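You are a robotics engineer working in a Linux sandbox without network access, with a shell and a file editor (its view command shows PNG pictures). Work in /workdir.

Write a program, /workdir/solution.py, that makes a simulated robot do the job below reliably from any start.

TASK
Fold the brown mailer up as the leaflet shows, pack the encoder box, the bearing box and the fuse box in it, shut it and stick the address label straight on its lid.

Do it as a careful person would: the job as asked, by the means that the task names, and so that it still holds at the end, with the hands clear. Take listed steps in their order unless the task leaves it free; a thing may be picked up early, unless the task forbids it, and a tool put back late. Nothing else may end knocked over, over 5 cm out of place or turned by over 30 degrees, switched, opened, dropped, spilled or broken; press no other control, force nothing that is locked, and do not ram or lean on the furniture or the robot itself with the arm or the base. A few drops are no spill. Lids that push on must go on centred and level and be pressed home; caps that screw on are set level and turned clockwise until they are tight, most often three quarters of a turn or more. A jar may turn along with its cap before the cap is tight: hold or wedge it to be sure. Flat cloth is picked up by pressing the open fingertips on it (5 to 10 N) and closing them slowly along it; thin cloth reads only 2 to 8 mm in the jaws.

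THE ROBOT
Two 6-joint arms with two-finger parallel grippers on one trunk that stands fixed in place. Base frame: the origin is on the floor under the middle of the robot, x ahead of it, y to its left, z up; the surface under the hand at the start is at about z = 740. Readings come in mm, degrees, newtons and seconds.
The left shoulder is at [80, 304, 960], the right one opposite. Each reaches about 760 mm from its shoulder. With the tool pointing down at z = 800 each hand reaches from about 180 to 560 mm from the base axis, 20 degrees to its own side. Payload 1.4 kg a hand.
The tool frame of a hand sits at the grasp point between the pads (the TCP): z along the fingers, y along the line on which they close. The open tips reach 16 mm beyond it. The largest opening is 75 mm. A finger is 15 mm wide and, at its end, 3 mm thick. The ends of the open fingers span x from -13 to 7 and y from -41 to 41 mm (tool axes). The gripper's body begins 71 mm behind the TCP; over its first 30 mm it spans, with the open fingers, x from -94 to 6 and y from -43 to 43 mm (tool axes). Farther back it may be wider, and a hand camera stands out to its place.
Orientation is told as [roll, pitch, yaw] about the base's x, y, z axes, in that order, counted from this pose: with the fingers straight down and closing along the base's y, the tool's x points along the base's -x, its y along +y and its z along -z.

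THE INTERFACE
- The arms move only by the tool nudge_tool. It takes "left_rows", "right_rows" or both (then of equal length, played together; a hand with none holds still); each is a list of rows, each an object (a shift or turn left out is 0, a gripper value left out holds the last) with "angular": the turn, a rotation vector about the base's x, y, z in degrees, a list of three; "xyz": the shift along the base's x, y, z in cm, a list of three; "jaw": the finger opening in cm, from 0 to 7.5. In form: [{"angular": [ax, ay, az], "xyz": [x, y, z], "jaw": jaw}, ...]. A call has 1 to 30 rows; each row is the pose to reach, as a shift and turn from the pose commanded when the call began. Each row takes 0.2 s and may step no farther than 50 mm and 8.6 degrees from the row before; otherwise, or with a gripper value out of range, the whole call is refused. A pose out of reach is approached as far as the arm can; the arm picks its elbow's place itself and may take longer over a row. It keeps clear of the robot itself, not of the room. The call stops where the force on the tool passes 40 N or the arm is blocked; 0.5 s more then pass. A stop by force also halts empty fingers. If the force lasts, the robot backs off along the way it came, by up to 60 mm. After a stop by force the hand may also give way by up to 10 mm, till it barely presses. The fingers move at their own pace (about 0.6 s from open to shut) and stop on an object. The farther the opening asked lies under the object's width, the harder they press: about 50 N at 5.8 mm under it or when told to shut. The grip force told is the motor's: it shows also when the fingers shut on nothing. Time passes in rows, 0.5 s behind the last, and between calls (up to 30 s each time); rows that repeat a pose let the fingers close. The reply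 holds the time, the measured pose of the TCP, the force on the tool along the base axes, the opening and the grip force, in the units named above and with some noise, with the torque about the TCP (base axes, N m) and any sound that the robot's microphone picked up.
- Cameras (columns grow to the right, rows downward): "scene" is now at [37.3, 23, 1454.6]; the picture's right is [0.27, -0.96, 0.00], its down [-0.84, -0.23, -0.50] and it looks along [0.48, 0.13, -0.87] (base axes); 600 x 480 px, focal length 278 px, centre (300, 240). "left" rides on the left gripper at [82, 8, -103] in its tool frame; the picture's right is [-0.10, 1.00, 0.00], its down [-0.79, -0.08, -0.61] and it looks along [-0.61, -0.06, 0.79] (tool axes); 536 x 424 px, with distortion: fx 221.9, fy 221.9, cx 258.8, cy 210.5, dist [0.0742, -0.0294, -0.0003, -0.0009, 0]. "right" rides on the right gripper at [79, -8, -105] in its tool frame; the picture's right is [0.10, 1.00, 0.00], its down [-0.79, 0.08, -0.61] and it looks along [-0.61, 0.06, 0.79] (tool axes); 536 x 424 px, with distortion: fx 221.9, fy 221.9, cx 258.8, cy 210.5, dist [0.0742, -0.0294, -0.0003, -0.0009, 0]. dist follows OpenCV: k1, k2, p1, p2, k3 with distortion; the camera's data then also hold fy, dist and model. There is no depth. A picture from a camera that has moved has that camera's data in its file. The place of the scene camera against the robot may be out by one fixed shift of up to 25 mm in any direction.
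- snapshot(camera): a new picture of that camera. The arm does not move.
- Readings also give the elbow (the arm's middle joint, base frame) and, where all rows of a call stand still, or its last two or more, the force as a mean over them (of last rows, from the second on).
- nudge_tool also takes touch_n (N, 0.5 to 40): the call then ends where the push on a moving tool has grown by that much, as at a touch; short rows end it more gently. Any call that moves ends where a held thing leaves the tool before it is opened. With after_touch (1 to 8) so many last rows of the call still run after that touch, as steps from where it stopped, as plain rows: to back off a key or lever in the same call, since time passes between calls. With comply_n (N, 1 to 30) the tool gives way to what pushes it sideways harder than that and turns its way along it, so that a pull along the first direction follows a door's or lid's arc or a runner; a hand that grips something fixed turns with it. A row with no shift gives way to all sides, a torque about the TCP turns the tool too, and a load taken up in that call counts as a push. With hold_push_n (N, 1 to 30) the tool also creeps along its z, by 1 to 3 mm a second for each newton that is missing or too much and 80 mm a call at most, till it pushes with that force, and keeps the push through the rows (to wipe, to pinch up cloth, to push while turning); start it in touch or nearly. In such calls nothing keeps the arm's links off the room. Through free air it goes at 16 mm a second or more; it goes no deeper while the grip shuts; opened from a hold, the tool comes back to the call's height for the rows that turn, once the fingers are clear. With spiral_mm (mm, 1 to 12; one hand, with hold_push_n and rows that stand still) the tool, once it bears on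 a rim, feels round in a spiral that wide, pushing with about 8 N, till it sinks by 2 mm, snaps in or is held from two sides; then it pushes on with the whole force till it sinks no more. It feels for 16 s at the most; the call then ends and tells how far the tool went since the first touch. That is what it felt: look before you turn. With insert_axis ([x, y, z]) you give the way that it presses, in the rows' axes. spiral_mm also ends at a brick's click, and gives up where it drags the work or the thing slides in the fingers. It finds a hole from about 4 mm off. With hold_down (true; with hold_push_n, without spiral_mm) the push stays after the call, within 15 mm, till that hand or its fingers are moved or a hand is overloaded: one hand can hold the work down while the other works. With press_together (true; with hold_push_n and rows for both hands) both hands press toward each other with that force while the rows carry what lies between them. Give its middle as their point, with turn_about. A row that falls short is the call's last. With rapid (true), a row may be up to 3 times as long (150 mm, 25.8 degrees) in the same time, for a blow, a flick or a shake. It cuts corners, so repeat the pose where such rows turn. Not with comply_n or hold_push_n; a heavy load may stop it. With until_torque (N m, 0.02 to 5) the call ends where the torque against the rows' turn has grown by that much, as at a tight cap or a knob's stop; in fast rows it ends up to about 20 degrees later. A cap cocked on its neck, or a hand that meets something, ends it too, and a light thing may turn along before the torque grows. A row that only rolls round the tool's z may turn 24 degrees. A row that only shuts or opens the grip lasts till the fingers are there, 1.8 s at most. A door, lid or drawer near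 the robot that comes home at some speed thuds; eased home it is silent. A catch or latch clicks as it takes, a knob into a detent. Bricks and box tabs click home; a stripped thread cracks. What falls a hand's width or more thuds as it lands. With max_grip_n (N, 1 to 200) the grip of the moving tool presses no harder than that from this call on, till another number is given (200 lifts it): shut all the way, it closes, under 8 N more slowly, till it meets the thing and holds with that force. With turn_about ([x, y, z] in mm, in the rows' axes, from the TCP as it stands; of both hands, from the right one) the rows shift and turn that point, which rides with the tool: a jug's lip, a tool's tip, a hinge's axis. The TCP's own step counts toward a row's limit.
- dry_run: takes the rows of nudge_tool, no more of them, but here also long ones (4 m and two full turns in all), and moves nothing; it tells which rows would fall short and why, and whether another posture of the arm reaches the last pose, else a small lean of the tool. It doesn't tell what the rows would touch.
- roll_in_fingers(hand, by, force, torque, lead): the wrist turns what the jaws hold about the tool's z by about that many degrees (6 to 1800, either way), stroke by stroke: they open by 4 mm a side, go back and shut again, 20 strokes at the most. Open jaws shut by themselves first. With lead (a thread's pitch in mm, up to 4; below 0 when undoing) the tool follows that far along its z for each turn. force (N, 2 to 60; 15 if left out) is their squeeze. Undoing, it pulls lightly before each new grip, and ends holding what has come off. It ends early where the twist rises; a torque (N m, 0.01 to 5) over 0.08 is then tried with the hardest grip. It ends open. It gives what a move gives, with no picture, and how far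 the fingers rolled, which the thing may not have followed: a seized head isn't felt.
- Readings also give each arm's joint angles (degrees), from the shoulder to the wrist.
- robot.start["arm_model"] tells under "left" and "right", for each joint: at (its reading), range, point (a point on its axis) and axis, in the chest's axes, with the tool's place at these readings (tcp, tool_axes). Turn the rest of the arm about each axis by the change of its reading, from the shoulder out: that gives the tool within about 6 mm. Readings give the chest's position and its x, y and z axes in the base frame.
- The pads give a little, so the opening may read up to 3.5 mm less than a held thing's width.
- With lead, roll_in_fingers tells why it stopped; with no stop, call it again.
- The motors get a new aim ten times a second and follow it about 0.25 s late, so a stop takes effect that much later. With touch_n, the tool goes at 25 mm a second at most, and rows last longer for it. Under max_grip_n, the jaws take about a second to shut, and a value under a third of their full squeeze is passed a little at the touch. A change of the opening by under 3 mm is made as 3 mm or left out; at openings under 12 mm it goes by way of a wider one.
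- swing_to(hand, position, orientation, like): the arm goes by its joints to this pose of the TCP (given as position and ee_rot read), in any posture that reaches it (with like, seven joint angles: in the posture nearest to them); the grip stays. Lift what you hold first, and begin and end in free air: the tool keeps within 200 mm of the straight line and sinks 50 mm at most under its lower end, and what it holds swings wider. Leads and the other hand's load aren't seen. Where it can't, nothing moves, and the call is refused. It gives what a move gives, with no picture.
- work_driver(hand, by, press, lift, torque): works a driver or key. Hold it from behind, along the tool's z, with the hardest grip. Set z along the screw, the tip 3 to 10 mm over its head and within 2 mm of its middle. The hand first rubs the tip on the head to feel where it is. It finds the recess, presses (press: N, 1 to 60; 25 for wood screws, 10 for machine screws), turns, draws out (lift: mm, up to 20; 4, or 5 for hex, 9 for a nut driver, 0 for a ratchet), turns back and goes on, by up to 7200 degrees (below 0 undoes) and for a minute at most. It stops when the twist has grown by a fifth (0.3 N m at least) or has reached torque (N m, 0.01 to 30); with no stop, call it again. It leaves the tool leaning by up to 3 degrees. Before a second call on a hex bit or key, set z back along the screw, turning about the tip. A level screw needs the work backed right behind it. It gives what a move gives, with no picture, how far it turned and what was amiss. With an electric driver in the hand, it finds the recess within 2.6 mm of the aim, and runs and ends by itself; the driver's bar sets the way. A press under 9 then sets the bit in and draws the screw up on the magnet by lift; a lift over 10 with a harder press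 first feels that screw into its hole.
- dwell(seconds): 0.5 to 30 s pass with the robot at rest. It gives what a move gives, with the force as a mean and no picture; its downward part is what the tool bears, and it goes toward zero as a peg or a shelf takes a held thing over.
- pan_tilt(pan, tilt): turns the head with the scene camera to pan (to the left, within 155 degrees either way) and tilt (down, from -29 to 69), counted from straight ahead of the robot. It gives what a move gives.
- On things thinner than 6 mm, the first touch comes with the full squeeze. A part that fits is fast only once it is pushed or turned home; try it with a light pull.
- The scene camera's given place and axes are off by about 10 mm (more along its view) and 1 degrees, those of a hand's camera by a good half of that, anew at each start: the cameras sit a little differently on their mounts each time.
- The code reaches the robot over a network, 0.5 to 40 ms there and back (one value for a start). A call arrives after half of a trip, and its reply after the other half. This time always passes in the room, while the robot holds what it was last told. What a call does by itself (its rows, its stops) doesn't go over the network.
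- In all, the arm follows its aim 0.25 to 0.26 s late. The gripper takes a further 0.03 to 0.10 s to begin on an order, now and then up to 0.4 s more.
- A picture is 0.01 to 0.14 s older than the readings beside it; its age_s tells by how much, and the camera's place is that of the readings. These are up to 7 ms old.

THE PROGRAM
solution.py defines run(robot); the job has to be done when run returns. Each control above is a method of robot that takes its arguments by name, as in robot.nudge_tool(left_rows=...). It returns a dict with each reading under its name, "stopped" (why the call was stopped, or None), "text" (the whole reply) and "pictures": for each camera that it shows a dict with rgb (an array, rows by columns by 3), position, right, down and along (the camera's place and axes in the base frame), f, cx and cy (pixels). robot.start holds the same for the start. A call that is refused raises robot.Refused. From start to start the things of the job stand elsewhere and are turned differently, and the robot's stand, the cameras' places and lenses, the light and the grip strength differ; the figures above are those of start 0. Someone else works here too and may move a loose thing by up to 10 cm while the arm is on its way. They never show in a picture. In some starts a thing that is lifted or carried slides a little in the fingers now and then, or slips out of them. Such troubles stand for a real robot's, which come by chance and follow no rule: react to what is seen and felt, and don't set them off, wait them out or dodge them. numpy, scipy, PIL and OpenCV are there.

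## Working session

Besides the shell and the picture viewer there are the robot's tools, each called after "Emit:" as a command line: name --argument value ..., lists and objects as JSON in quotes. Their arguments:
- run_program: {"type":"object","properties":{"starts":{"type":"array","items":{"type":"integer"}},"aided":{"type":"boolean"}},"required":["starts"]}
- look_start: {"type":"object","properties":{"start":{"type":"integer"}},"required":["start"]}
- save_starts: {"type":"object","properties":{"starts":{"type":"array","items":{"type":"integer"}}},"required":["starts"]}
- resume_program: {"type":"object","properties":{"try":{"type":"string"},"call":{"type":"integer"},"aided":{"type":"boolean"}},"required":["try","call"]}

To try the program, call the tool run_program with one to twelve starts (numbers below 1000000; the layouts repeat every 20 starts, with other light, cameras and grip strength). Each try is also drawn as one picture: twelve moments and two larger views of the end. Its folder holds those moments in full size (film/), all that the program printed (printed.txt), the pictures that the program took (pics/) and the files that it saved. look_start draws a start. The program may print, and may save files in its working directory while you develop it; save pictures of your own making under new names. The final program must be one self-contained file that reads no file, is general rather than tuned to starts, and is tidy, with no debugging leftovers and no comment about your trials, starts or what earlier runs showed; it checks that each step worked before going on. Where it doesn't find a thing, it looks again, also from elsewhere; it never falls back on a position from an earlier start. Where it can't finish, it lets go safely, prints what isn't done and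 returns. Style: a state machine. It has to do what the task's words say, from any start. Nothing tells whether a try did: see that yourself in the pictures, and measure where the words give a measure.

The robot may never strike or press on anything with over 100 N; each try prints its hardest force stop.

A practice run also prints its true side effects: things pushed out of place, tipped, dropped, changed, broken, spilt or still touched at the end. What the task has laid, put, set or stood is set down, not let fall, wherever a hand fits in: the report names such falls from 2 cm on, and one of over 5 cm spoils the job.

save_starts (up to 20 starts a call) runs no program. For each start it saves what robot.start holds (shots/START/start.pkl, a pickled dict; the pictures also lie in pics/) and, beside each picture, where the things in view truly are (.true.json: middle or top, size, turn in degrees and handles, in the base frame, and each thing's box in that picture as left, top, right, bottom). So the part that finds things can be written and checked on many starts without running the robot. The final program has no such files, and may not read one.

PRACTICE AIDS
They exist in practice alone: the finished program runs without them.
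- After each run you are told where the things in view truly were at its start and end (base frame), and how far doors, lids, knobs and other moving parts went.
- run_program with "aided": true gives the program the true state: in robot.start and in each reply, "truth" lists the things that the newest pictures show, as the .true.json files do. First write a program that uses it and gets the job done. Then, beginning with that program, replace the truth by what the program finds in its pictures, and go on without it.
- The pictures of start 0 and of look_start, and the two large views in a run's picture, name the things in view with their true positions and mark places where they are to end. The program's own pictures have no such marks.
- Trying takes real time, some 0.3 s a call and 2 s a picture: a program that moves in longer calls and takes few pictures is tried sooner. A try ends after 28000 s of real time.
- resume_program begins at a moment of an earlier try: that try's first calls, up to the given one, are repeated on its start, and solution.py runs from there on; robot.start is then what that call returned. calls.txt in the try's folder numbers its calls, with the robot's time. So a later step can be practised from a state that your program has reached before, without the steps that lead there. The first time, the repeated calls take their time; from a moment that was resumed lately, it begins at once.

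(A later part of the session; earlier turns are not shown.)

Emit:
run_program --starts '[28,30,31,32,33,36,38,42]' --aided true

```text
start 28: the program ran to its end; ended at 1423 s after 853 calls; force stops 0; side effects: none; picture: runs/170_start28/film.png
truly, at the start (base frame, mm): brown mailer middle [494.0, 6.0, 741.0], turned 116.0 degrees; encoder box middle [477.0, 416.0, 748.0], turned 19.0 degrees; brown mailer inside top [491.0, 4.0, 743.0], turned 116.0 degrees; bearing box middle [465.0, 257.0, 748.0], turned 20.0 degrees; fuse box middle [589.0, 306.0, 748.0], turned 149.0 degrees; address label middle [405.0, -310.0, 815.0], turned -86.0 degrees; label feeder middle [452.0, -307.0, 777.0], turned -86.0 degrees; brown mailer left lid wing middle [392.0, -158.0, 741.0], turned to 0.0 degrees (shut 90.0, open 0.0); brown mailer left back ear middle [466.0, -124.0, 741.0], turned to 0.0 degrees (shut 90.0, open 0.0); brown mailer left inner wall middle [582.0, -178.0, 741.0], turned to -0.0 degrees (shut 90.0, open 0.0); brown mailer right inner wall middle [406.0, 190.0, 741.0], turned to -0.0 degrees (shut 90.0, open 0.0); brown mailer tuck flap middle [276.0, -98.0, 741.0], turned to -0.0 degrees (shut 90.0, open 0.0); brown mailer left wall top middle [565.0, -143.0, 741.0], turned to -0.0 degrees (shut 90.0, open 0.0)
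truly, at the end (base frame, mm): brown mailer inside top [403.0, 52.0, 743.0], turned -37.0 degrees; address label middle [412.0, 35.0, 814.0], turned -37.0 degrees; label feeder middle [453.0, -307.0, 777.0], turned -86.0 degrees
truly, parts that move: brown mailer left lid wing turns from 90 (shut) to 0 (open) degrees: 0 at the start, 0 to 172 on the way, 93.9 at the end; brown mailer left back ear turns from 90 (shut) to 0 (open) degrees: 0 at the start, 0 to 114 on the way, 89.4 at the end; brown mailer left inner wall turns from 90 (shut) to 0 (open) degrees: -0 at the start, -0.1 to 100.6 on the way, 88.4 at the end; brown mailer right inner wall turns from 90 (shut) to 0 (open) degrees: -0 at the start, -0 to 97.1 on the way, 88.2 at the end; brown mailer tuck flap turns from 90 (shut) to 0 (open) degrees: -0 at the start, -0 to 128.4 on the way, 88.2 at the end; brown mailer left wall top turns from 90 (shut) to 0 (open) degrees: -0 at the start, -0.7 to 129.1 on the way, 91 at the end; brown mailer back wall turns from 90 (shut) to 0 (open) degrees: -0 at the start, -0.1 to 126.1 on the way, 91 at the end; brown mailer right back ear turns from 90 (shut) to 0 (open) degrees: 0 at the start, 0 to 113.9 on the way, 89.4 at the end
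fold: failed to crack the front wall
fold: failed to set the walls upright
The mailer is folded, packed, shut and labelled.
END done 13 3 t=1423 M[401.  49. -37.] F=89 B=91 Lid=91 T=88 Lo=90 Lt=91 Li=88 Lfe=89 Lbe=89 Lw=94 Ro=90 Rt=91 Ri=88 Rfe=89 Rbe=89 Rw=92

start 30: the program ran to its end; ended at 1301 s after 764 calls; force stops 0; side effects: none; picture: runs/170_start30/film.png
truly, at the start (base frame, mm): brown mailer middle [554.0, -13.0, 741.0], turned 86.0 degrees; encoder box middle [501.0, 313.0, 748.0], turned 49.0 degrees; brown mailer inside top [550.0, -12.0, 743.0], turned 86.0 degrees; bearing box middle [361.0, 230.0, 748.0], turned 39.0 degrees; fuse box middle [665.0, 416.0, 748.0], turned -168.0 degrees; address label middle [354.0, -393.0, 815.0], turned -95.0 degrees; brown mailer tuck flap middle [313.0, 3.0, 741.0], turned to -0.0 degrees (shut 90.0, open 0.0); brown mailer left lid wing middle [385.0, -105.0, 741.0], turned to 0.0 degrees (shut 90.0, open 0.0); brown mailer lid middle [390.0, -2.0, 741.0], turned to -0.0 degrees (shut 90.0, open 0.0); brown mailer left back ear middle [466.0, -112.0, 741.0], turned to 0.0 degrees (shut 90.0, open 0.0); brown mailer right lid wing middle [398.0, 101.0, 741.0], turned to 0.0 degrees (shut 90.0, open 0.0); brown mailer back wall middle [471.0, -7.0, 741.0], turned to -0.0 degrees (shut 90.0, open 0.0); brown mailer right back ear middle [480.0, 98.0, 741.0], turned to 0.0 degrees (shut 90.0, open 0.0); brown mailer left outer wall middle [546.0, -137.0, 741.0], turned to -0.0 degrees (shut 90.0, open 0.0); brown mailer left wall top middle [543.0, -177.0, 741.0], turned to -0.0 degrees (shut 90.0, open 0.0); brown mailer left inner wall middle [541.0, -216.0, 741.0], turned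 to -0.0 degrees (shut 90.0, open 0.0)
truly, at the end (base frame, mm): address label middle [382.0, 42.0, 814.0], turned -51.0 degrees; label feeder middle [401.0, -397.0, 777.0], turned -95.0 degrees; brown mailer left wall top middle [321.0, 126.0, 815.0], turned to 88.8 degrees (shut 90.0, open 0.0); brown mailer left outer wall middle [319.0, 128.0, 778.0], turned to 89.6 degrees (shut 90.0, open 0.0); brown mailer left inner wall middle [323.0, 123.0, 779.0], turned to 90.6 degrees (shut 90.0, open 0.0); brown mailer left lid wing middle [329.0, 120.0, 786.0], turned to 93.4 degrees (shut 90.0, open 0.0)
truly, parts that move: brown mailer tuck flap turns from 90 (shut) to 0 (open) degrees: -0 at the start, -0 to 127.5 on the way, 88.2 at the end; brown mailer left lid wing turns from 90 (shut) to 0 (open) degrees: 0 at the start, 0 to 172 on the way, 93.4 at the end; brown mailer lid turns from 90 (shut) to 0 (open) degrees: -0 at the start, -100.8 to 91.5 on the way, 91.5 at the end; brown mailer left back ear turns from 90 (shut) to 0 (open) degrees: 0 at the start, 0 to 113.2 on the way, 89.4 at the end; brown mailer right lid wing turns from 90 (shut) to 0 (open) degrees: 0 at the start, 0 to 172 on the way, 92 at the end; brown mailer back wall turns from 90 (shut) to 0 (open) degrees: -0 at the start, -0 to 128 on the way, 91 at the end; brown mailer right back ear turns from 90 (shut) to 0 (open) degrees: 0 at the start, 0 to 112.6 on the way, 89.4 at the end; brown mailer left outer wall turns from 90 (shut) to 0 (open) degrees: -0 at the start, -0.1 to 105.8 on the way, 89.6 at the end
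The mailer is folded, packed, shut and labelled.
END done 13 3 t=1301 M[374.  59. -51.] F=89 B=91 Lid=92 T=88 Lo=90 Lt=89 Li=91 Lfe=89 Lbe=89 Lw=93 Ro=90 Rt=89 Ri=90 Rfe=89 Rbe=89 Rw=92

start 31: the program ran to its end; ended at 1339 s after 801 calls; force stops 0; side effects: none; picture: runs/170_start31/film.png
truly, at the start (base frame, mm): brown mailer middle [411.0, -59.0, 741.0], turned 147.0 degrees; encoder box middle [429.0, 241.0, 748.0], turned -105.0 degrees; brown mailer inside top [409.0, -62.0, 743.0], turned 147.0 degrees; bearing box middle [535.0, 372.0, 748.0], turned -104.0 degrees; fuse box middle [617.0, 143.0, 748.0], turned 40.0 degrees; address label middle [439.0, -431.0, 815.0], turned -53.0 degrees; brown mailer back wall middle [366.0, -129.0, 741.0], turned to -0.0 degrees (shut 90.0, open 0.0); brown mailer lid middle [322.0, -197.0, 741.0], turned to -0.0 degrees (shut 90.0, open 0.0); brown mailer left back ear middle [455.0, -185.0, 741.0], turned to 0.0 degrees (shut 90.0, open 0.0); brown mailer left lid wing middle [409.0, -252.0, 741.0], turned to 0.0 degrees (shut 90.0, open 0.0); brown mailer right back ear middle [279.0, -70.0, 741.0], turned to 0.0 degrees (shut 90.0, open 0.0); brown mailer right lid wing middle [236.0, -140.0, 741.0], turned to 0.0 degrees (shut 90.0, open 0.0); brown mailer tuck flap middle [280.0, -262.0, 741.0], turned to -0.0 degrees (shut 90.0, open 0.0); brown mailer left outer wall middle [516.0, -127.0, 741.0], turned to -0.0 degrees (shut 90.0, open 0.0); brown mailer right outer wall middle [306.0, 9.0, 741.0], turned to -0.0 degrees (shut 90.0, open 0.0); brown mailer left wall top middle [550.0, -149.0, 741.0], turned to -0.0 degrees (shut 90.0, open 0.0)
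truly, at the end (base frame, mm): address label middle [356.0, 21.0, 814.0], turned -48.0 degrees; label feeder middle [476.0, -403.0, 777.0], turned -53.0 degrees; brown mailer left wall top middle [290.0, 104.0, 815.0], turned to 89.7 degrees (shut 90.0, open 0.0); brown mailer left outer wall middle [288.0, 107.0, 778.0], turned to 89.6 degrees (shut 90.0, open 0.0)
truly, parts that move: brown mailer back wall turns from 90 (shut) to 0 (open) degrees: -0 at the start, -0.1 to 127.8 on the way, 91 at the end; brown mailer lid turns from 90 (shut) to 0 (open) degrees: -0 at the start, -97.8 to 91.5 on the way, 91.5 at the end; brown mailer left back ear turns from 90 (shut) to 0 (open) degrees: 0 at the start, 0 to 111.5 on the way, 89.4 at the end; brown mailer left lid wing turns from 90 (shut) to 0 (open) degrees: 0 at the start, 0 to 172 on the way, 93.5 at the end; brown mailer right back ear turns from 90 (shut) to 0 (open) degrees: 0 at the start, 0 to 112.8 on the way, 89.4 at the end; brown mailer right lid wing turns from 90 (shut) to 0 (open) degrees: 0 at the start, 0 to 172 on the way, 92.3 at the end; brown mailer tuck flap turns from 90 (shut) to 0 (open) degrees: -0 at the start, -0 to 124.7 on the way, 88.2 at the end; brown mailer left outer wall turns from 90 (shut) to 0 (open) degrees: -0 at the start, -0.1 to 104.7 on the way, 89.6 at the end
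The mailer is folded, packed, shut and labelled.
END done 13 3 t=1339 M[346.  40. -49.] F=89 B=91 Lid=92 T=88 Lo=90 Lt=90 Li=90 Lfe=89 Lbe=89 Lw=94 Ro=90 Rt=90 Ri=90 Rfe=89 Rbe=89 Rw=92

start 32: the program ran to its end; ended at 1305 s after 764 calls; force stops 1, the hardest at 40 N; side effects: none; picture: runs/170_start32/film.png
truly, at the start (base frame, mm): brown mailer middle [374.0, 130.0, 741.0], turned -83.0 degrees; encoder box middle [611.0, 399.0, 748.0], turned 62.0 degrees; brown mailer inside top [378.0, 131.0, 743.0], turned -83.0 degrees; bearing box middle [361.0, 525.0, 748.0], turned 134.0 degrees; fuse box middle [603.0, 305.0, 748.0], turned -9.0 degrees; address label middle [492.0, -137.0, 815.0], turned -90.0 degrees; brown mailer right front ear middle [305.0, 16.0, 741.0], turned to -0.0 degrees (shut 90.0, open 0.0); brown mailer left inner wall middle [350.0, 333.0, 741.0], turned to -0.0 degrees (shut 90.0, open 0.0); brown mailer left wall top middle [355.0, 294.0, 741.0], turned to -0.0 degrees (shut 90.0, open 0.0); brown mailer right outer wall middle [388.0, 6.0, 741.0], turned to -0.0 degrees (shut 90.0, open 0.0); brown mailer left front ear middle [281.0, 225.0, 741.0], turned to -0.0 degrees (shut 90.0, open 0.0); brown mailer front wall middle [292.0, 121.0, 741.0], turned to -0.0 degrees (shut 90.0, open 0.0); brown mailer right wall top middle [393.0, -34.0, 741.0], turned to -0.0 degrees (shut 90.0, open 0.0); brown mailer left outer wall middle [359.0, 254.0, 741.0], turned to -0.0 degrees (shut 90.0, open 0.0); brown mailer right inner wall middle [398.0, -72.0, 741.0], turned to -0.0 degrees (shut 90.0, open 0.0); brown mailer right back ear middle [467.0, 35.0, 741.0], turned to 0.0 degrees (shut 90.0,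 open 0.0)
truly, at the end (base frame, mm): address label middle [416.0, 25.0, 814.0], turned -41.0 degrees
truly, parts that move: brown mailer right front ear turns from 90 (shut) to 0 (open) degrees: -0 at the start, -0 to 112.1 on the way, 89.4 at the end; brown mailer left inner wall turns from 90 (shut) to 0 (open) degrees: -0 at the start, -0.1 to 96 on the way, 89.3 at the end; brown mailer left wall top turns from 90 (shut) to 0 (open) degrees: -0 at the start, -0.1 to 130.5 on the way, 90.1 at the end; brown mailer right outer wall turns from 90 (shut) to 0 (open) degrees: -0 at the start, -0.1 to 105 on the way, 89.6 at the end; brown mailer left front ear turns from 90 (shut) to 0 (open) degrees: -0 at the start, -0 to 112 on the way, 89.4 at the end; brown mailer front wall turns from 90 (shut) to 0 (open) degrees: -0 at the start, -0 to 107.7 on the way, 89.3 at the end; brown mailer right wall top turns from 90 (shut) to 0 (open) degrees: -0 at the start, -0.4 to 129.3 on the way, 90 at the end; brown mailer left outer wall turns from 90 (shut) to 0 (open) degrees: -0 at the start, -0.3 to 105.8 on the way, 89.6 at the end
centre: a move was cut short (stopped in row 2 (left hand): the force on the tool passed its limit at 40 N (the readings are from after the stop); the commanded pose is now the measured one)
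The mailer is folded, packed, shut and labelled.
END done 13 3 t=1305 M[405.  41. -41.] F=89 B=91 Lid=92 T=88 Lo=90 Lt=90 Li=89 Lfe=89 Lbe=89 Lw=94 Ro=90 Rt=90 Ri=89 Rfe=89 Rbe=89 Rw=92

start 33: the program ran to its end; ended at 1262 s after 739 calls; force stops 0; side effects: none; picture: runs/170_start33/film.png
truly, at the start (base frame, mm): brown mailer middle [312.0, 77.0, 741.0], turned -59.0 degrees; encoder box middle [260.0, 490.0, 748.0], turned 56.0 degrees; brown mailer inside top [316.0, 79.0, 743.0], turned -59.0 degrees; bearing box middle [429.0, 453.0, 748.0], turned -19.0 degrees; fuse box middle [505.0, 344.0, 748.0], turned 80.0 degrees; address label middle [379.0, -223.0, 815.0], turned -104.0 degrees; brown mailer front wall middle [241.0, 34.0, 741.0], turned to -0.0 degrees (shut 90.0, open 0.0); brown mailer right front ear middle [296.0, -56.0, 741.0], turned to -0.0 degrees (shut 90.0, open 0.0); brown mailer right outer wall middle [376.0, -31.0, 741.0], turned to -0.0 degrees (shut 90.0, open 0.0); brown mailer right wall top middle [397.0, -65.0, 741.0], turned to -0.0 degrees (shut 90.0, open 0.0); brown mailer left front ear middle [189.0, 126.0, 741.0], turned to -0.0 degrees (shut 90.0, open 0.0); brown mailer right back ear middle [436.0, 28.0, 741.0], turned to 0.0 degrees (shut 90.0, open 0.0); brown mailer back wall middle [384.0, 119.0, 741.0], turned to -0.0 degrees (shut 90.0, open 0.0); brown mailer right inner wall middle [416.0, -99.0, 741.0], turned to -0.0 degrees (shut 90.0, open 0.0); brown mailer left outer wall middle [249.0, 184.0, 741.0], turned to -0.0 degrees (shut 90.0, open 0.0); brown mailer left lid wing middle [400.0, 249.0, 741.0], turned to 0.0 degrees (shut 90.0, open 0.0)
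truly, at the end (base frame, mm): brown mailer inside top [422.0, 34.0, 743.0], turned -30.0 degrees; address label middle [433.0, 20.0, 814.0], turned -29.0 degrees; label feeder middle [425.0, -234.0, 777.0], turned -104.0 degrees
truly, parts that move: brown mailer front wall turns from 90 (shut) to 0 (open) degrees: -0 at the start, -0 to 111.3 on the way, 89.3 at the end; brown mailer right front ear turns from 90 (shut) to 0 (open) degrees: -0 at the start, -0 to 112.6 on the way, 89.4 at the end; brown mailer right outer wall turns from 90 (shut) to 0 (open) degrees: -0 at the start, -0.1 to 106.1 on the way, 89.6 at the end; brown mailer right wall top turns from 90 (shut) to 0 (open) degrees: -0 at the start, -0.5 to 128.8 on the way, 90 at the end; brown mailer left front ear turns from 90 (shut) to 0 (open) degrees: -0 at the start, -0 to 113.1 on the way, 89.4 at the end; brown mailer right back ear turns from 90 (shut) to 0 (open) degrees: 0 at the start, 0 to 113.5 on the way, 89.4 at the end; brown mailer back wall turns from 90 (shut) to 0 (open) degrees: -0 at the start, -0 to 128.5 on the way, 91 at the end; brown mailer right inner wall turns from 90 (shut) to 0 (open) degrees: -0 at the start, -0.1 to 95.5 on the way, 89.5 at the end
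The mailer is folded, packed, shut and labelled.
END done 13 3 t=1262 M[420.  30. -30.] F=89 B=91 Lid=92 T=88 Lo=90 Lt=89 Li=90 Lfe=89 Lbe=89 Lw=91 Ro=90 Rt=90 Ri=90 Rfe=89 Rbe=89 Rw=94

start 36: the program ran to its end; ended at 1384 s after 824 calls; force stops 1, the hardest at 40 N; side effects: none; picture: runs/170_start36/film.png
truly, at the start (base frame, mm): brown mailer middle [424.0, -104.0, 741.0], turned 179.0 degrees; encoder box middle [401.0, 241.0, 748.0], turned 130.0 degrees; brown mailer inside top [424.0, -108.0, 743.0], turned 179.0 degrees; bearing box middle [367.0, 131.0, 748.0], turned 64.0 degrees; fuse box middle [461.0, 330.0, 748.0], turned 0.0 degrees; address label middle [489.0, -390.0, 815.0], turned -117.0 degrees; brown mailer right outer wall middle [299.0, -101.0, 741.0], turned to -0.0 degrees (shut 90.0, open 0.0); brown mailer right back ear middle [317.0, -183.0, 741.0], turned to 0.0 degrees (shut 90.0, open 0.0); brown mailer right wall top middle [259.0, -100.0, 741.0], turned to -0.0 degrees (shut 90.0, open 0.0); brown mailer right inner wall middle [220.0, -99.0, 741.0], turned to -0.0 degrees (shut 90.0, open 0.0); brown mailer right lid wing middle [317.0, -264.0, 741.0], turned to 0.0 degrees (shut 90.0, open 0.0); brown mailer right front ear middle [321.0, -20.0, 741.0], turned to -0.0 degrees (shut 90.0, open 0.0); brown mailer back wall middle [422.0, -187.0, 741.0], turned to -0.0 degrees (shut 90.0, open 0.0); brown mailer lid middle [420.0, -269.0, 741.0], turned to -0.0 degrees (shut 90.0, open 0.0); brown mailer front wall middle [426.0, -22.0, 741.0], turned to -0.0 degrees (shut 90.0, open 0.0); brown mailer left back ear middle [527.0, -188.0, 741.0], turned to 0.0 degrees (shut 90.0, open 0.0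)
truly, at the end (base frame, mm): brown mailer middle [371.0, 44.0, 741.0], turned -50.0 degrees; address label middle [380.0, 25.0, 814.0], turned -50.0 degrees; label feeder middle [530.0, -412.0, 777.0], turned -117.0 degrees; brown mailer left wall top middle [317.0, 110.0, 815.0], turned to 89.8 degrees (shut 90.0, open 0.0); brown mailer left outer wall middle [315.0, 112.0, 778.0], turned to 89.6 degrees (shut 90.0, open 0.0); brown mailer left inner wall middle [319.0, 107.0, 779.0], turned to 89.6 degrees (shut 90.0, open 0.0); brown mailer left lid wing middle [325.0, 104.0, 786.0], turned to 92.5 degrees (shut 90.0, open 0.0)
truly, parts that move: brown mailer right outer wall turns from 90 (shut) to 0 (open) degrees: -0 at the start, -0.3 to 105.9 on the way, 89.6 at the end; brown mailer right back ear turns from 90 (shut) to 0 (open) degrees: 0 at the start, -0.1 to 113.2 on the way, 89.4 at the end; brown mailer right wall top turns from 90 (shut) to 0 (open) degrees: -0 at the start, -0 to 129.2 on the way, 89.7 at the end; brown mailer right inner wall turns from 90 (shut) to 0 (open) degrees: -0 at the start, -0.1 to 108.7 on the way, 89.8 at the end; brown mailer right lid wing turns from 90 (shut) to 0 (open) degrees: 0 at the start, 0 to 172 on the way, 89.2 at the end; brown mailer right front ear turns from 90 (shut) to 0 (open) degrees: -0 at the start, -0.1 to 113.3 on the way, 89.4 at the end; brown mailer back wall turns from 90 (shut) to 0 (open) degrees: -0 at the start, -0 to 128.4 on the way, 91 at the end; brown mailer lid turns from 90 (shut) to 0 (open) degrees: -0 at the start, -102.8 to 91.5 on the way, 91.3 at the end
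fold: a move was cut short (stopped in row 3 (left hand): the force on the tool passed its limit at 40 N (the readings are from after the stop); the commanded pose is now the measured one)
The mailer is folded, packed, shut and labelled.
END done 13 3 t=1384 M[371.  44. -50.] F=89 B=91 Lid=91 T=88 Lo=90 Lt=90 Li=90 Lfe=89 Lbe=89 Lw=92 Ro=90 Rt=90 Ri=90 Rfe=89 Rbe=89 Rw=89

start 38: the program ran to its end; ended at 1330 s after 789 calls; force stops 0; side effects: none; picture: runs/170_start38/film.png
truly, at the start (base frame, mm): brown mailer middle [464.0, -8.0, 741.0], turned -32.0 degrees; encoder box middle [299.0, 261.0, 748.0], turned 104.0 degrees; brown mailer inside top [466.0, -5.0, 743.0], turned -32.0 degrees; bearing box middle [569.0, 388.0, 748.0], turned 168.0 degrees; fuse box middle [472.0, 344.0, 748.0], turned -89.0 degrees; address label middle [427.0, -339.0, 815.0], turned -67.0 degrees; label feeder middle [470.0, -320.0, 777.0], turned -67.0 degrees; brown mailer left inner wall middle [291.0, 100.0, 741.0], turned to -0.0 degrees (shut 90.0, open 0.0); brown mailer left lid wing middle [462.0, 185.0, 741.0], turned to 0.0 degrees (shut 90.0, open 0.0); brown mailer left back ear middle [417.0, 117.0, 741.0], turned to 0.0 degrees (shut 90.0, open 0.0); brown mailer left wall top middle [324.0, 79.0, 741.0], turned to -0.0 degrees (shut 90.0, open 0.0); brown mailer left outer wall middle [358.0, 58.0, 741.0], turned to -0.0 degrees (shut 90.0, open 0.0); brown mailer lid middle [551.0, 132.0, 741.0], turned to -0.0 degrees (shut 90.0, open 0.0); brown mailer back wall middle [508.0, 63.0, 741.0], turned to -0.0 degrees (shut 90.0, open 0.0); brown mailer left front ear middle [331.0, -21.0, 741.0], turned to -0.0 degrees (shut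 90.0, open 0.0); brown mailer tuck flap middle [592.0, 198.0, 741.0], turned to -0.0 degrees (shut 90.0, open 0.0)
truly, at the end (base frame, mm): address label middle [409.0, 37.0, 814.0], turned -40.0 degrees; label feeder middle [470.0, -320.0, 777.0], turned -67.0 degrees; brown mailer left wall top middle [335.0, 107.0, 814.0], turned to 90.9 degrees (shut 90.0, open 0.0)
truly, parts that move: brown mailer left inner wall turns from 90 (shut) to 0 (open) degrees: -0 at the start, -0 to 100.5 on the way, 88.5 at the end; brown mailer left lid wing turns from 90 (shut) to 0 (open) degrees: 0 at the start, 0 to 172 on the way, 92.9 at the end; brown mailer left back ear turns from 90 (shut) to 0 (open) degrees: 0 at the start, 0 to 113.4 on the way, 89.4 at the end; brown mailer left wall top turns from 90 (shut) to 0 (open) degrees: -0 at the start, -0.5 to 128.9 on the way, 90.9 at the end; brown mailer left outer wall turns from 90 (shut) to 0 (open) degrees: -0 at the start, -0.1 to 105.7 on the way, 89.6 at the end; brown mailer lid turns from 90 (shut) to 0 (open) degrees: -0 at the start, -98.3 to 91.5 on the way, 91.5 at the end; brown mailer back wall turns from 90 (shut) to 0 (open) degrees: -0 at the start, -0.1 to 129.7 on the way, 91 at the end; brown mailer left front ear turns from 90 (shut) to 0 (open) degrees: -0 at the start, -0 to 112.5 on the way, 89.4 at the end
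The mailer is folded, packed, shut and labelled.
END done 13 3 t=1330 M[399.  51. -41.] F=89 B=91 Lid=92 T=88 Lo=90 Lt=91 Li=88 Lfe=89 Lbe=89 Lw=93 Ro=90 Rt=88 Ri=91 Rfe=89 Rbe=89 Rw=91

start 42: the program ran to its end; ended at 1451 s after 883 calls; force stops 0; side effects: none; picture: runs/170_start42/film.png
truly, at the start (base frame, mm): brown mailer middle [479.0, -148.0, 741.0], turned -97.0 degrees; encoder box middle [665.0, 289.0, 748.0], turned -157.0 degrees; brown mailer inside top [483.0, -149.0, 743.0], turned -97.0 degrees; bearing box middle [454.0, 398.0, 748.0], turned 180.0 degrees; fuse box middle [482.0, 261.0, 748.0], turned -129.0 degrees; address label middle [633.0, -437.0, 815.0], turned -56.0 degrees; brown mailer front wall middle [397.0, -138.0, 741.0], turned to -0.0 degrees (shut 90.0, open 0.0); brown mailer left front ear middle [411.0, -34.0, 741.0], turned to -0.0 degrees (shut 90.0, open 0.0); brown mailer right front ear middle [386.0, -243.0, 741.0], turned to -0.0 degrees (shut 90.0, open 0.0); brown mailer left outer wall middle [494.0, -24.0, 741.0], turned to -0.0 degrees (shut 90.0, open 0.0); brown mailer left wall top middle [499.0, 16.0, 741.0], turned to -0.0 degrees (shut 90.0, open 0.0); brown mailer left inner wall middle [504.0, 54.0, 741.0], turned to -0.0 degrees (shut 90.0, open 0.0); brown mailer right outer wall middle [464.0, -272.0, 741.0], turned to -0.0 degrees (shut 90.0, open 0.0); brown mailer right wall top middle [460.0, -312.0, 741.0], turned to -0.0 degrees (shut 90.0, open 0.0); brown mailer back wall middle [562.0, -158.0, 741.0], turned to -0.0 degrees (shut 90.0, open 0.0); brown mailer left back ear middle [573.0, -53.0, 741.0], turned to 0.0 degrees (shut 90.0, open 0.0)
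truly, at the end (base frame, mm): address label middle [397.0, 39.0, 814.0], turned -40.0 degrees; brown mailer left wall top middle [322.0, 112.0, 815.0], turned to 90.0 degrees (shut 90.0, open 0.0); brown mailer left outer wall middle [320.0, 114.0, 778.0], turned to 89.6 degrees (shut 90.0, open 0.0)
truly, parts that move: brown mailer front wall turns from 90 (shut) to 0 (open) degrees: -0 at the start, -0 to 110.3 on the way, 89.3 at the end; brown mailer left front ear turns from 90 (shut) to 0 (open) degrees: -0 at the start, -0 to 110.7 on the way, 89.4 at the end; brown mailer right front ear turns from 90 (shut) to 0 (open) degrees: -0 at the start, -0.1 to 111.9 on the way, 89.4 at the end; brown mailer left outer wall turns from 90 (shut) to 0 (open) degrees: -0 at the start, -0.3 to 104.6 on the way, 89.6 at the end; brown mailer left wall top turns from 90 (shut) to 0 (open) degrees: -0 at the start, -0.1 to 126.9 on the way, 90 at the end; brown mailer left inner wall turns from 90 (shut) to 0 (open) degrees: -0 at the start, -0.1 to 106 on the way, 89.5 at the end; brown mailer right outer wall turns from 90 (shut) to 0 (open) degrees: -0 at the start, -0.1 to 105.4 on the way, 89.6 at the end; brown mailer right wall top turns from 90 (shut) to 0 (open) degrees: -0 at the start, -0.1 to 127.1 on the way, 90.5 at the end
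fold: failed to set the walls upright
pack: the left hand holds 36 mm instead of 42 to 51
The mailer is folded, packed, shut and labelled.
END done 13 3 t=1451 M[387.  56. -41.] F=89 B=91 Lid=91 T=88 Lo=90 Lt=90 Li=90 Lfe=89 Lbe=89 Lw=94 Ro=90 Rt=90 Ri=89 Rfe=89 Rbe=89 Rw=90
```

```bash
cd /workdir; for s in 28 30 31 32 33 36 38 42; do echo "-- $s"; grep -h 'MID\|!!' runs/170_start$s/log.txt | cut -c1-130; done; cat > t47.py <<'E'
from vt import *
ims=[]
for d in sorted(glob.glob(f'/workdir/runs/{sys.argv[1]}_*')):
    im=cv2.imread(sorted(glob.glob(d+'/film/*'))[-1] if 0 else d+'/film.png')[...,::-1]
    fs=sorted(glob.glob(d+'/film/*')); 
    f=[x for x in fs if 'scene' in x or 1][-1]
    ims.append(f)
print(ims[0], [os.path.basename(x) for x in fs])
E
python3 t47.py 170
```

```text
-- 28
!! TROUBLE fold1 failed to crack the front wall
!! TROUBLE fold8 failed to set the walls upright
 [757] MID (array([-5.2, -5.7,  1.9]), 9, 126) (array([-7., -8.,  2.]), np.float64(6.5), np.float64(127.8))
-- 30
 [670] MID (array([-4.1, -2.5, -0.3]), 14, 126) (array([-6., -5., -1.]), np.float64(10.3), np.float64(125.1))
-- 31
 [702] MID (array([-2. , -1.7,  0.2]), 15, 126) (array([-1.,  0.,  0.]), np.float64(13.7), np.float64(121.2))
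-- 32
!! TROUBLE centre a move was cut short (stopped in row 2 (left hand): the force on the tool passed its limit at 40 N (the readings
 [664] MID (array([-1.6, -2. , -0.1]), 16, 125) (array([-2., -3.,  0.]), np.float64(13.3), np.float64(123.6))
-- 33
 [641] MID (array([-1.1, -2.3,  0.4]), 16, 126) (array([-2., -5.,  0.]), np.float64(14.0), np.float64(121.1))
-- 36
!! TROUBLE fold9 a move was cut short (stopped in row 3 (left hand): the force on the tool passed its limit at 40 N (the readings 
 [730] MID (array([-6.2, -5.4,  0.5]), 8, 126) (array([-9., -8.,  0.]), np.float64(4.1), np.float64(131.9))
-- 38
 [693] MID (array([-1.1, -0.4,  0.7]), 19, 126) (array([-1., -1.,  0.]), np.float64(17.4), np.float64(118.5))
-- 42
!! TROUBLE fold8 failed to set the walls upright
!! TROUBLE pack1 the left hand holds 36 mm instead of 42 to 51
 [781] MID (array([-3.7, -5.3, -0. ]), 8, 126) (array([-5., -7., -1.]), np.float64(5.3), np.float64(124.2))
/workdir/runs/170_start28/film/11_1423s.png ['00_0s.png', '01_135s.png', '02_392s.png', '03_571s.png', '04_834s.png', '05_943s.png', '06_1079s.png', '07_1207s.png', '08_1279s.png', '09_1322s.png', '10_1345s.png', '11_1451s.png']
```

View /workdir/runs/170_start42/film.png

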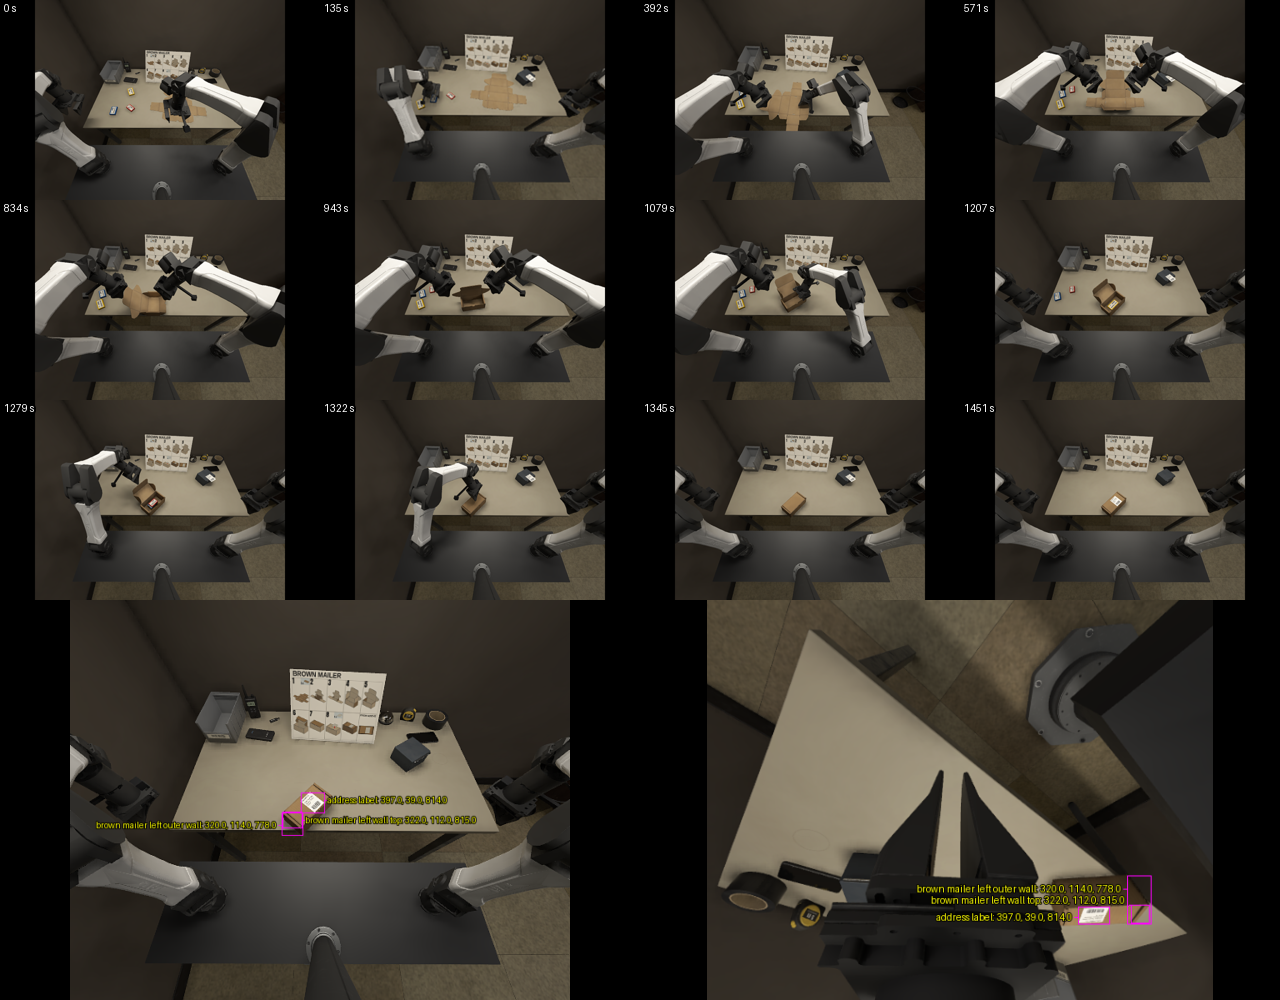

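```bash
cd /workdir && for s in 28 42; do echo "-- $s"; awk '/^== fold8/,/^== fold9/' runs/170_start$s/log.txt | grep -v 'WAY\|take_wall\|leave_wall' | cut -c1-175 | tail -24; done; echo; grep -B7 -A5 'STOP.*force' runs/170_start36/log.txt | cut -c1-200;  grep -B5 -A4 'STOP.*force' runs/170_start32/log.txt | cut -c1-200; grep -B9 -A12 'TROUBLE pack1' runs/170_start42/log.txt | cut -c1-200; sed -n '/^def set_walls/,/^def front_grip/p' src/f_work.py
```

```text
-- 28
 [533] set_walls: r[-36,-89,29] e[-3,-4,0] w0.0 M[379.  57.   1.] F=44 Rfe=89 |r f+:F-4@[3,7,-5]
 [534] set_walls: r[-32,-58,49] e[1,-5,-2] w0.0 M[380.  54.   1.] t8 F=70 |r f-:F-4 f+:F-4@[-19,3,-6]
 [535] set_walls: l[-30,66,47] e[1,5,-6] w0.0 r[-33,-51,51] e[0,-6,-2] w0.0 M[380.  53.   1.] t8 F=78 Lt=89 Li=90 |l  |r f-:F-4 f+:F-6@[2,5,-5]
 [536] set_walls: l[-27,107,52] e[4,-1,-2] w0.0 r[-27,-95,54] e[4,-2,1] w0.0 M[379.  55.   0.] Lt=88 Li=92 |l  |r 
 [537] reach<watch: l[-76,139,265] e[-2,-1,3] w0.0 M[379.  55.   0.] Ro=90 Rt=88 Ri=92 |l 
 [541] SEE 3v 1007/1050 d[-6.8 -6.2 -0.7] F=79/78 Lt=90/88 Rt=90/88
!! TROUBLE fold8 failed to set the walls upright
 [546] SEE 3v 998/1037 d[-6.9 -7.2 -0.7] Lt=90/88 Rt=90/88
== fold8 set the walls upright call 546 t=908 real=1297 M[379.  55.   0.] F=78 B=78 Lid=8 T=16 Lo=90 Lt=88 Li=92 Lfe=89 Lbe=89 Ro=90 Rt=88 Ri=92 Rfe=89 Rbe=89
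 [549] GLANCE True d[  -6.8   -6.  -360.1]
 [551] press<set_walls: r[-30,18,-1] e[0,0,2] w0.0 F[0,2,18]  |r f-:floor-1 f+:floor0
 [552] reach<set_walls: l[-28,133,52] e[2,1,0] w0.0 M[379.  55.   0.] F=84 B=87 Lid=2 |l 
 [553] set_walls: l[-32,59,48] e[-2,-2,-3] w0.0  |l 
 [554] set_walls: l[-33,48,56] e[-3,-7,2] w0.0 M[379.  55.   0.] B=90 Lid=-4 |l f-:B-2 f+:B1
 [555] set_walls: l[-32,49,53] e[-2,-1,-1] w0.0  |l f-:B0 f+:B1
 [556] let_go<set_walls: r[-26,27,34] e[2,2,5] w0.0 M[380.  50.   6.] t4 F=89 Lid=2 |r body:Lid-0
 [557] reach<set_walls: r[-47,-81,80] e[-5,-4,-5] w0.0 M[381.  52.   7.]  |r 
 [558] set_walls: r[-42,-58,51] e[-3,0,1] w0.0  |r 
 [559] set_walls: r[-37,-51,57] e[2,7,6] w0.0 M[381.  55.   7.]  |r f-:F1 f+:F-0
 [560] set_walls: l[-29,48,55] e[0,-4,1] w0.0 r[-36,-47,58] e[-3,6,5] w0.0 M[380.  54.   2.] F=91 B=91 |l f-:B-1 f+:B1 |r f-:F1 f+:F-1
 [561] set_walls: l[-27,102,54] e[3,1,1] w0.0 r[-33,-98,54] e[1,1,1] w0.0 M[381.  55.   1.]  |l  |r 
 [562] reach<watch: l[-73,135,264] e[-1,1,2] w0.0 M[381.  55.   1.] T=15 |l 
 [566] SEE 3v 1063/1095 d[-7.  -5.9 -0.3] F=91/91 Rt=90/88
== fold9 fold the right wing call 566 t=941 real=1346 M[381.  55.   1.] F=91 B=91 Lid=3 T=15 Lo=90 Lt=89 Li=91 Lfe=89 Lbe=89 Ro=90 Rt=88 Ri=91 Rfe=89 Rbe=89
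-- 42
 [517] let_go<set_walls: r[-31,21,30] e[1,-1,-1] w0.0 M[394.  56.   1.]  |r 
 [518] reach<set_walls: r[-40,-128,48] e[-6,-8,-3] w0.0 M[394.  55.   1.]  |r 
 [519] set_walls: r[-37,-87,31] e[-4,-3,0] w0.0 M[394.  55.   1.] Rfe=89 |r f+:F-4@[2,7,-5]
 [520] set_walls: r[-34,-60,44] e[-3,-8,-7] w0.0 M[393.  52.   1.] t4 F=70 |r f-:F-2 f+:F-6@[0,5,-4]
 [521] set_walls: l[-30,64,49] e[0,4,-4] w0.0 r[-34,-55,46] e[-4,-8,-6] w0.0 M[393.  52.   0.] t5 F=78 Lt=89 Li=90 |l  |r f-:F-2 f+:F-4
 [522] set_walls: l[-28,110,55] e[4,4,2] w0.0 r[-25,-99,49] e[3,-4,-4] w0.0 M[393.  55.  -1.] Lt=87 Li=92 |l  |r 
 [523] reach<watch: l[-73,140,262] e[1,2,0] w0.0 M[393.  55.  -1.] Ro=90 Rt=88 Ri=92 |l 
 [527] SEE 3v 819/856 d[-1.2 -2.2 -0.2] F=79/78 Lt=90/87 Li=90/92 Rt=90/88
!! TROUBLE fold8 failed to set the walls upright
 [535] SEE 3v 817/855 d[-1.6 -3.1 -0.2] Lt=90/87 Li=90/92 Rt=90/88
== fold8 set the walls upright call 535 t=881 real=1251 M[393.  55.  -1.] F=78 B=78 Lid=8 T=15 Lo=90 Lt=87 Li=92 Lfe=89 Lbe=89 Ro=90 Rt=88 Ri=92 Rfe=89 Rbe=89
 [541] GLANCE True d[  -1.9   -2.5 -359.6]
 [543] press<set_walls: r[-31,16,0] e[-1,-2,3] w0.0 F[1,1,18]  |r f-:floor0 f+:floor0
 [544] reach<set_walls: l[-32,133,48] e[-2,1,-3] w0.0 M[393.  54.  -1.] F=84 B=87 Lid=2 |l 
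 [545] set_walls: l[-32,62,51] e[-1,-1,-1] w0.0  |l 
 [546] set_walls: l[-32,49,55] e[-2,-7,1] w0.0 M[393.  54.  -1.] B=90 Lid=-3 |l f-:B-0 f+:B2
 [547] set_walls: l[-30,50,54] e[0,-1,0] w0.0  |l f-:B1 f+:B2
 [548] let_go<set_walls: r[-30,26,27] e[-1,-1,-3] w0.0 M[394.  48.   5.] t4 F=89 Lid=2 |r body:Lid-0
 [550] set_walls: r[-38,-56,52] e[0,-1,2] w0.0  |r 
 [551] set_walls: r[-37,-50,53] e[0,2,2] w0.0 M[394.  49.   5.]  |r f-:F1 f+:F-1
 [552] set_walls: l[-28,48,54] e[-1,-4,1] w0.0 r[-35,-48,57] e[-4,5,3] w0.0 M[392.  54.   1.] F=91 B=91 |l f-:B-1 f+:B1 |r f-:F1 f+:F-0
 [553] set_walls: l[-24,103,54] e[2,1,0] w0.0 r[-31,-103,52] e[2,-5,-1] w0.0 M[393.  54.   1.]  |l  |r 
 [558] SEE 3v 918/942 d[-1.7 -2.6 -0.7] F=90/91 Lt=90/88 Rt=90/88
== fold9 fold the right wing call 558 t=918 real=1299 M[393.  54.   1.] F=91 B=91 Lid=3 T=14 Lo=90 Lt=88 Li=92 Lfe=89 Lbe=89 Ro=90 Rt=88 Ri=92 Rfe=89 Rbe=89

 [519] set_walls: l[-31,62,51] e[0,3,-3] w0.0 r[-33,-45,55] e[-1,1,2] w0.0 M[375.  41.  -1.] t16 F=78 |l  |r f-:F-6@[-19,-4,-2] f+:F-0@[6,-1,-6]
 [520] set_walls: l[-32,98,53] e[4,3,-1] w0.0 r[-29,-105,52] e[1,0,-2] w0.0 M[376.  54.  -3.]  |l  |r 
 [521] reach<watch: l[-80,128,262] e[-1,2,0] w0.0 M[376.  54.  -3.] Rt=88 |l 
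 [525] SEE 3v 972/1024 d[3.1 6.9 0.5] F=79/78 Ro=90/88
== fold9 fold the right wing call 525 t=875 real=1333 M[376.  54.  -3.] F=78 B=91 Lid=3 T=16 Lo=90 Lt=88 Li=91 Lfe=89 Lbe=89 Ro=88 Rt=88 Ri=91 Rfe=89 Rbe=89
   WAY cost 604 best goal 100@[380.  75. -80.] ('WallGrip', 'left', array([-34. , -46.5,  65.5])) [ 380.   75. -800.]
 [528] take_wall: l[-29,-55,51] e[1,2,1] w14.4 M[378.  63.  -5.]  |l f-:F-2@[-20,-7,3]
   STOP 529 stopped in row 3 (left hand): the force on the tool passed its limit at 40 N (the readings are from after the stop); the commanded pose is now the measured one
 [529] take_wall: l[-29,-46,52] e[0,0,0] w2.8 M[377.  57.  -3.] F=89 |l f-:F-2@[-20,-2,3] f+:F2
!! TROUBLE fold9 a move was cut short (stopped in row 3 (left hand): the force on the tool passed its limit at 40 N (the readings are fro
 [530] free_hands: l[-37,-47,121] e[-1,-1,0] w22.8  |l 
   resync left
   resync right
 [98] SEE 3v 677/752 d[-6.8  1.3  0.4] 
   WAY cost 550 best goal 48@[350.  75.   0.] ('Drag', 'left', array([0., 0., 0.])) [350.  75.   0.]
 [101] slide: l[-53,248,0] e[-3,-2,0] w0.0 r[92,-30,1] e[2,0,1] w0.0  |l f-:T0 f+:T-1 |r f-:floor0 f-:Ro-0 f+:floor0 f+:Ro0
 [102] slide: l[-63,241,1] e[-4,-4,2] w0.0 r[98,-30,1] e[3,0,1] w0.0 M[384. 130. -33.]  |l f-:T0 f+:T-0 |r f-:Ro-0 f+:Ro0
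 [103] slide: l[-99,214,-2] e[1,7,-1] w0.0 r[100,-32,1] e[0,-1,1] w0.0 M[374. 112. -24.]  |l  |r f-:Ro0 f+:Ro0
   STOP 104 stopped in row 2 (left hand): the force on the tool passed its limit at 40 N (the readings are from after the stop); the commanded pose is now the measured one
 [104] slide: l[-123,199,-2] e[0,0,0] w0.0 r[95,-28,1] e[0,0,0] w0.0 M[369. 100. -21.]  |l  |r f-:floor1 f-:Ro0 f+:floor1 f+:Ro0
!! TROUBLE centre a move was cut short (stopped in row 2 (left hand): the force on the tool passed its limit at 40 N (the readings are fro
 [105] free_hands: l[-121,204,67] e[3,5,-1] w0.0  |l 
 [106] free_hands: r[90,-34,65] e[-4,0,-5] w0.0  |r 
 [693] pack: l[-188,-19,118] e[-1,2,5] w56.6  |l 
 [698] SEE 3v 955/974 d[-1.2 -2.3  0. ] Lid=-56/-54 Rw=92/90
   box 697_left encoder box (array([ 398.2,   55.8, -401. ]), 743) ([395.0, 65.0, 751.0], 139.0, 0)
== pack1  call 698 t=1168 real=1768 M[394.  63. -41.] F=89 B=89 Lid=-54 T=63 Lo=90 Lt=90 Li=90 Lfe=89 Lbe=89 Lw=94 Ro=90 Rt=90 Ri=89 Rfe=89 Rbe=89 Rw=90
   box 700_left bearing box (array([503.1, 506.7,  24.9]), 739) ([500.0, 510.0, 748.0], -155.0, 0)
 [701] take_box: l[-209,410,31] e[0,1,3] w74.5  |l 
 [702] take_box: l[-209,411,14] e[0,2,10] w74.5  |l 
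 [703] take_box: l[-209,415,14] e[0,5,10] w53.6  |l 
 [704] take_box: l[-210,416,14] e[0,7,10] w36.1  |l 
!! TROUBLE pack1 the left hand holds 36 mm instead of 42 to 51
 [705] free_hands: l[-211,408,81] e[2,0,-2] w55.9  |l 
 [716] SEE 3v 963/982 d[-1.9 -2.7 -0.2] Lid=-56/-54 Rw=92/90
== pack1  call 716 t=1193 real=1807 M[394.  63. -41.] F=89 B=89 Lid=-54 T=63 Lo=90 Lt=90 Li=90 Lfe=89 Lbe=89 Lw=94 Ro=90 Rt=90 Ri=89 Rfe=89 Rbe=89 Rw=90
   box 712_left bearing box None ([472.0, 543.0, 748.0], -157.0, 0)
   box 716_right bearing box None ([472.0, 543.0, 748.0], -157.0, 0)
   box 721_left bearing box None ([472.0, 543.0, 748.0], -157.0, 0)
   box 726_left bearing box (array([475.3, 539.4,  22.2]), 739) ([472.0, 543.0, 748.0], -157.0, 0)
 [727] take_box: l[-247,417,29] e[6,2,1] w74.9  |l 
 [728] take_box: l[-249,417,5] e[4,1,2] w74.9  |l 
 [729] take_box: l[-250,414,5] e[2,-1,1] w54.0  |l 
 [730] take_box: l[-251,414,5] e[2,-1,1] w47.9  |l 
 [731] take_box: l[-250,411,40] e[3,-4,-4] w47.9  |l 
def set_walls(rig, mailer):
    """Pushes the back and front walls upright against each other, until the ears snap under the side walls' tops."""
    def on(e, angle, push=0.0, gap=0.0, radius=55):
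        frame = mailer.bent({("wall", e): angle}).frame(("wall", e))
        return touch(frame, (-30, e * (HALF_DEPTH + radius)), leaning(mailer, e * 44), gap=gap, push=push)

    left, right = rig.left, rig.right
    press(rig, right, mailer.pose([-30, 18, 0]), leaning(mailer, np.interp(mailer["wall", -1], (55, 78), (-36, -18))), 18)
    start = on(1, mailer["wall", 1]).pose
    rig.reach(left, start.shifted(mailer.pose.R @ [0, 70, 0]), 0)
    rig.go(left, start, mm=15)
    rig.play({left: [on(1, a, 3) for a in np.linspace(mailer["wall", 1], 78, 5)] + [on(1, 85, push) for push in (3, 5, 7, 8.5, 10)]}, 2)
    rig.play({left: [on(1, 90, 1), on(1, 90)]}, 1)
    let_go(rig, right, 30)
    rig.reach(right, on(-1, mailer["wall", -1] - 10, radius=95).pose, 0)
    rig.go(right, on(-1, mailer["wall", -1] - 5).pose, mm=12)
    rig.play({right: [on(-1, a, 2) for a in np.linspace(mailer["wall", -1], 78, 6)]}, 1)
    rig.play({arm: [on(e, angle, push) for push in (3, 5, 7, 8.5, 10)] for arm, e, angle in ((left, 1, 90), (right, -1, 85))}, 2)
    rig.play({arm: [on(e, 90, gap=gap) for gap in (0, 12, 30, 50)] for arm, e in ((left, 1), (right, -1))})


def front_grip(s, lean=18.0, aside=30.0):
```

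```bash
cd /workdir && for s in 28 36 42 38; do echo "-- $s"; awk '/^== shut/,/^== peel/' runs/170_start$s/log.txt | grep 'follow\|shut:' | sed 's/M\[[^]]*\]//; s/|.*//' | awk '{printf "%s ", $3; for(i=6;i<=NF;i++) printf "%s ",$i; printf "; "}'; echo; done
```

```text
-- 28
l[2,161,151] ; l[2,106,155] B=90 Lid=-35 T=85 ; l[1,74,147] Lid=-20 T=97 ; l[1,61,137] Lid=-13 T=112 ; l[1,56,127] Lid=-8 T=128 ; l[1,40,133] Lid=-11 ; l[1,22,129] Lid=6 ; l[2,-7,114] Lid=34 T=124 ; l[1,-14,104] Lid=46 ; l[1,-19,92] Lid=57 ; l[4,-22,97] Lid=52 T=111 ; l[3,-31,93] Lid=59 T=110 ; l[0,-38,88] Lid=70 T=105 ; l[0,-40,80] Lid=83 T=96 ; l[0,-41,73] Lid=92 T=88 ; l[0,-41,73] ; 
-- 36
l[0,162,156] ; l[0,105,159] B=90 Lid=-35 T=84 ; l[0,73,149] Lid=-21 T=98 ; l[0,62,136] Lid=-15 T=113 ; l[-1,57,126] Lid=-10 T=128 ; l[-2,41,131] Lid=-13 T=131 ; l[-2,25,128] Lid=4 ; l[-1,-1,117] Lid=27 T=130 ; l[-1,-10,104] Lid=41 ; l[-1,-15,93] Lid=52 ; l[1,-18,93] T=115 ; l[1,-22,94] Lid=51 T=112 ; l[1,-29,92] Lid=59 T=110 ; l[1,-33,82] Lid=77 T=100 ; l[1,-35,75] Lid=88 T=92 ; l[0,-36,73] Lid=92 T=88 ; 
-- 42
l[2,163,157] ; l[0,106,163] B=90 Lid=-34 T=77 ; l[-1,72,150] Lid=-21 T=96 ; l[-1,58,136] Lid=-14 T=112 ; l[-1,52,128] Lid=-9 T=125 ; l[0,42,137] Lid=-13 ; l[0,22,133] Lid=5 ; l[0,-10,118] Lid=33 T=118 ; l[1,-17,105] Lid=46 ; l[1,-21,92] Lid=58 ; l[2,-19,97] Lid=49 T=112 ; l[2,-29,96] Lid=55 ; l[0,-29,91] Lid=62 T=109 ; l[0,-34,81] Lid=78 T=100 ; l[0,-35,77] Lid=84 T=95 ; l[0,-36,72] Lid=92 T=88 ; 
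-- 38
l[2,158,157] ; l[1,103,158] B=90 Lid=-33 T=83 ; l[1,68,147] Lid=-17 T=99 ; l[1,55,136] Lid=-9 T=110 ; l[1,49,128] Lid=-4 T=124 ; l[1,33,138] Lid=-2 T=119 ; l[1,11,130] Lid=17 T=118 ; l[0,-9,114] Lid=39 T=117 ; l[0,-17,102] Lid=51 ; l[1,-22,90] Lid=62 ; l[3,-20,94] Lid=57 T=110 ; l[3,-29,91] Lid=62 T=109 ; l[3,-36,89] Lid=69 T=106 ; l[3,-38,82] Lid=80 T=98 ; l[4,-39,73] Lid=92 T=88 ; l[4,-39,73] ; 
```

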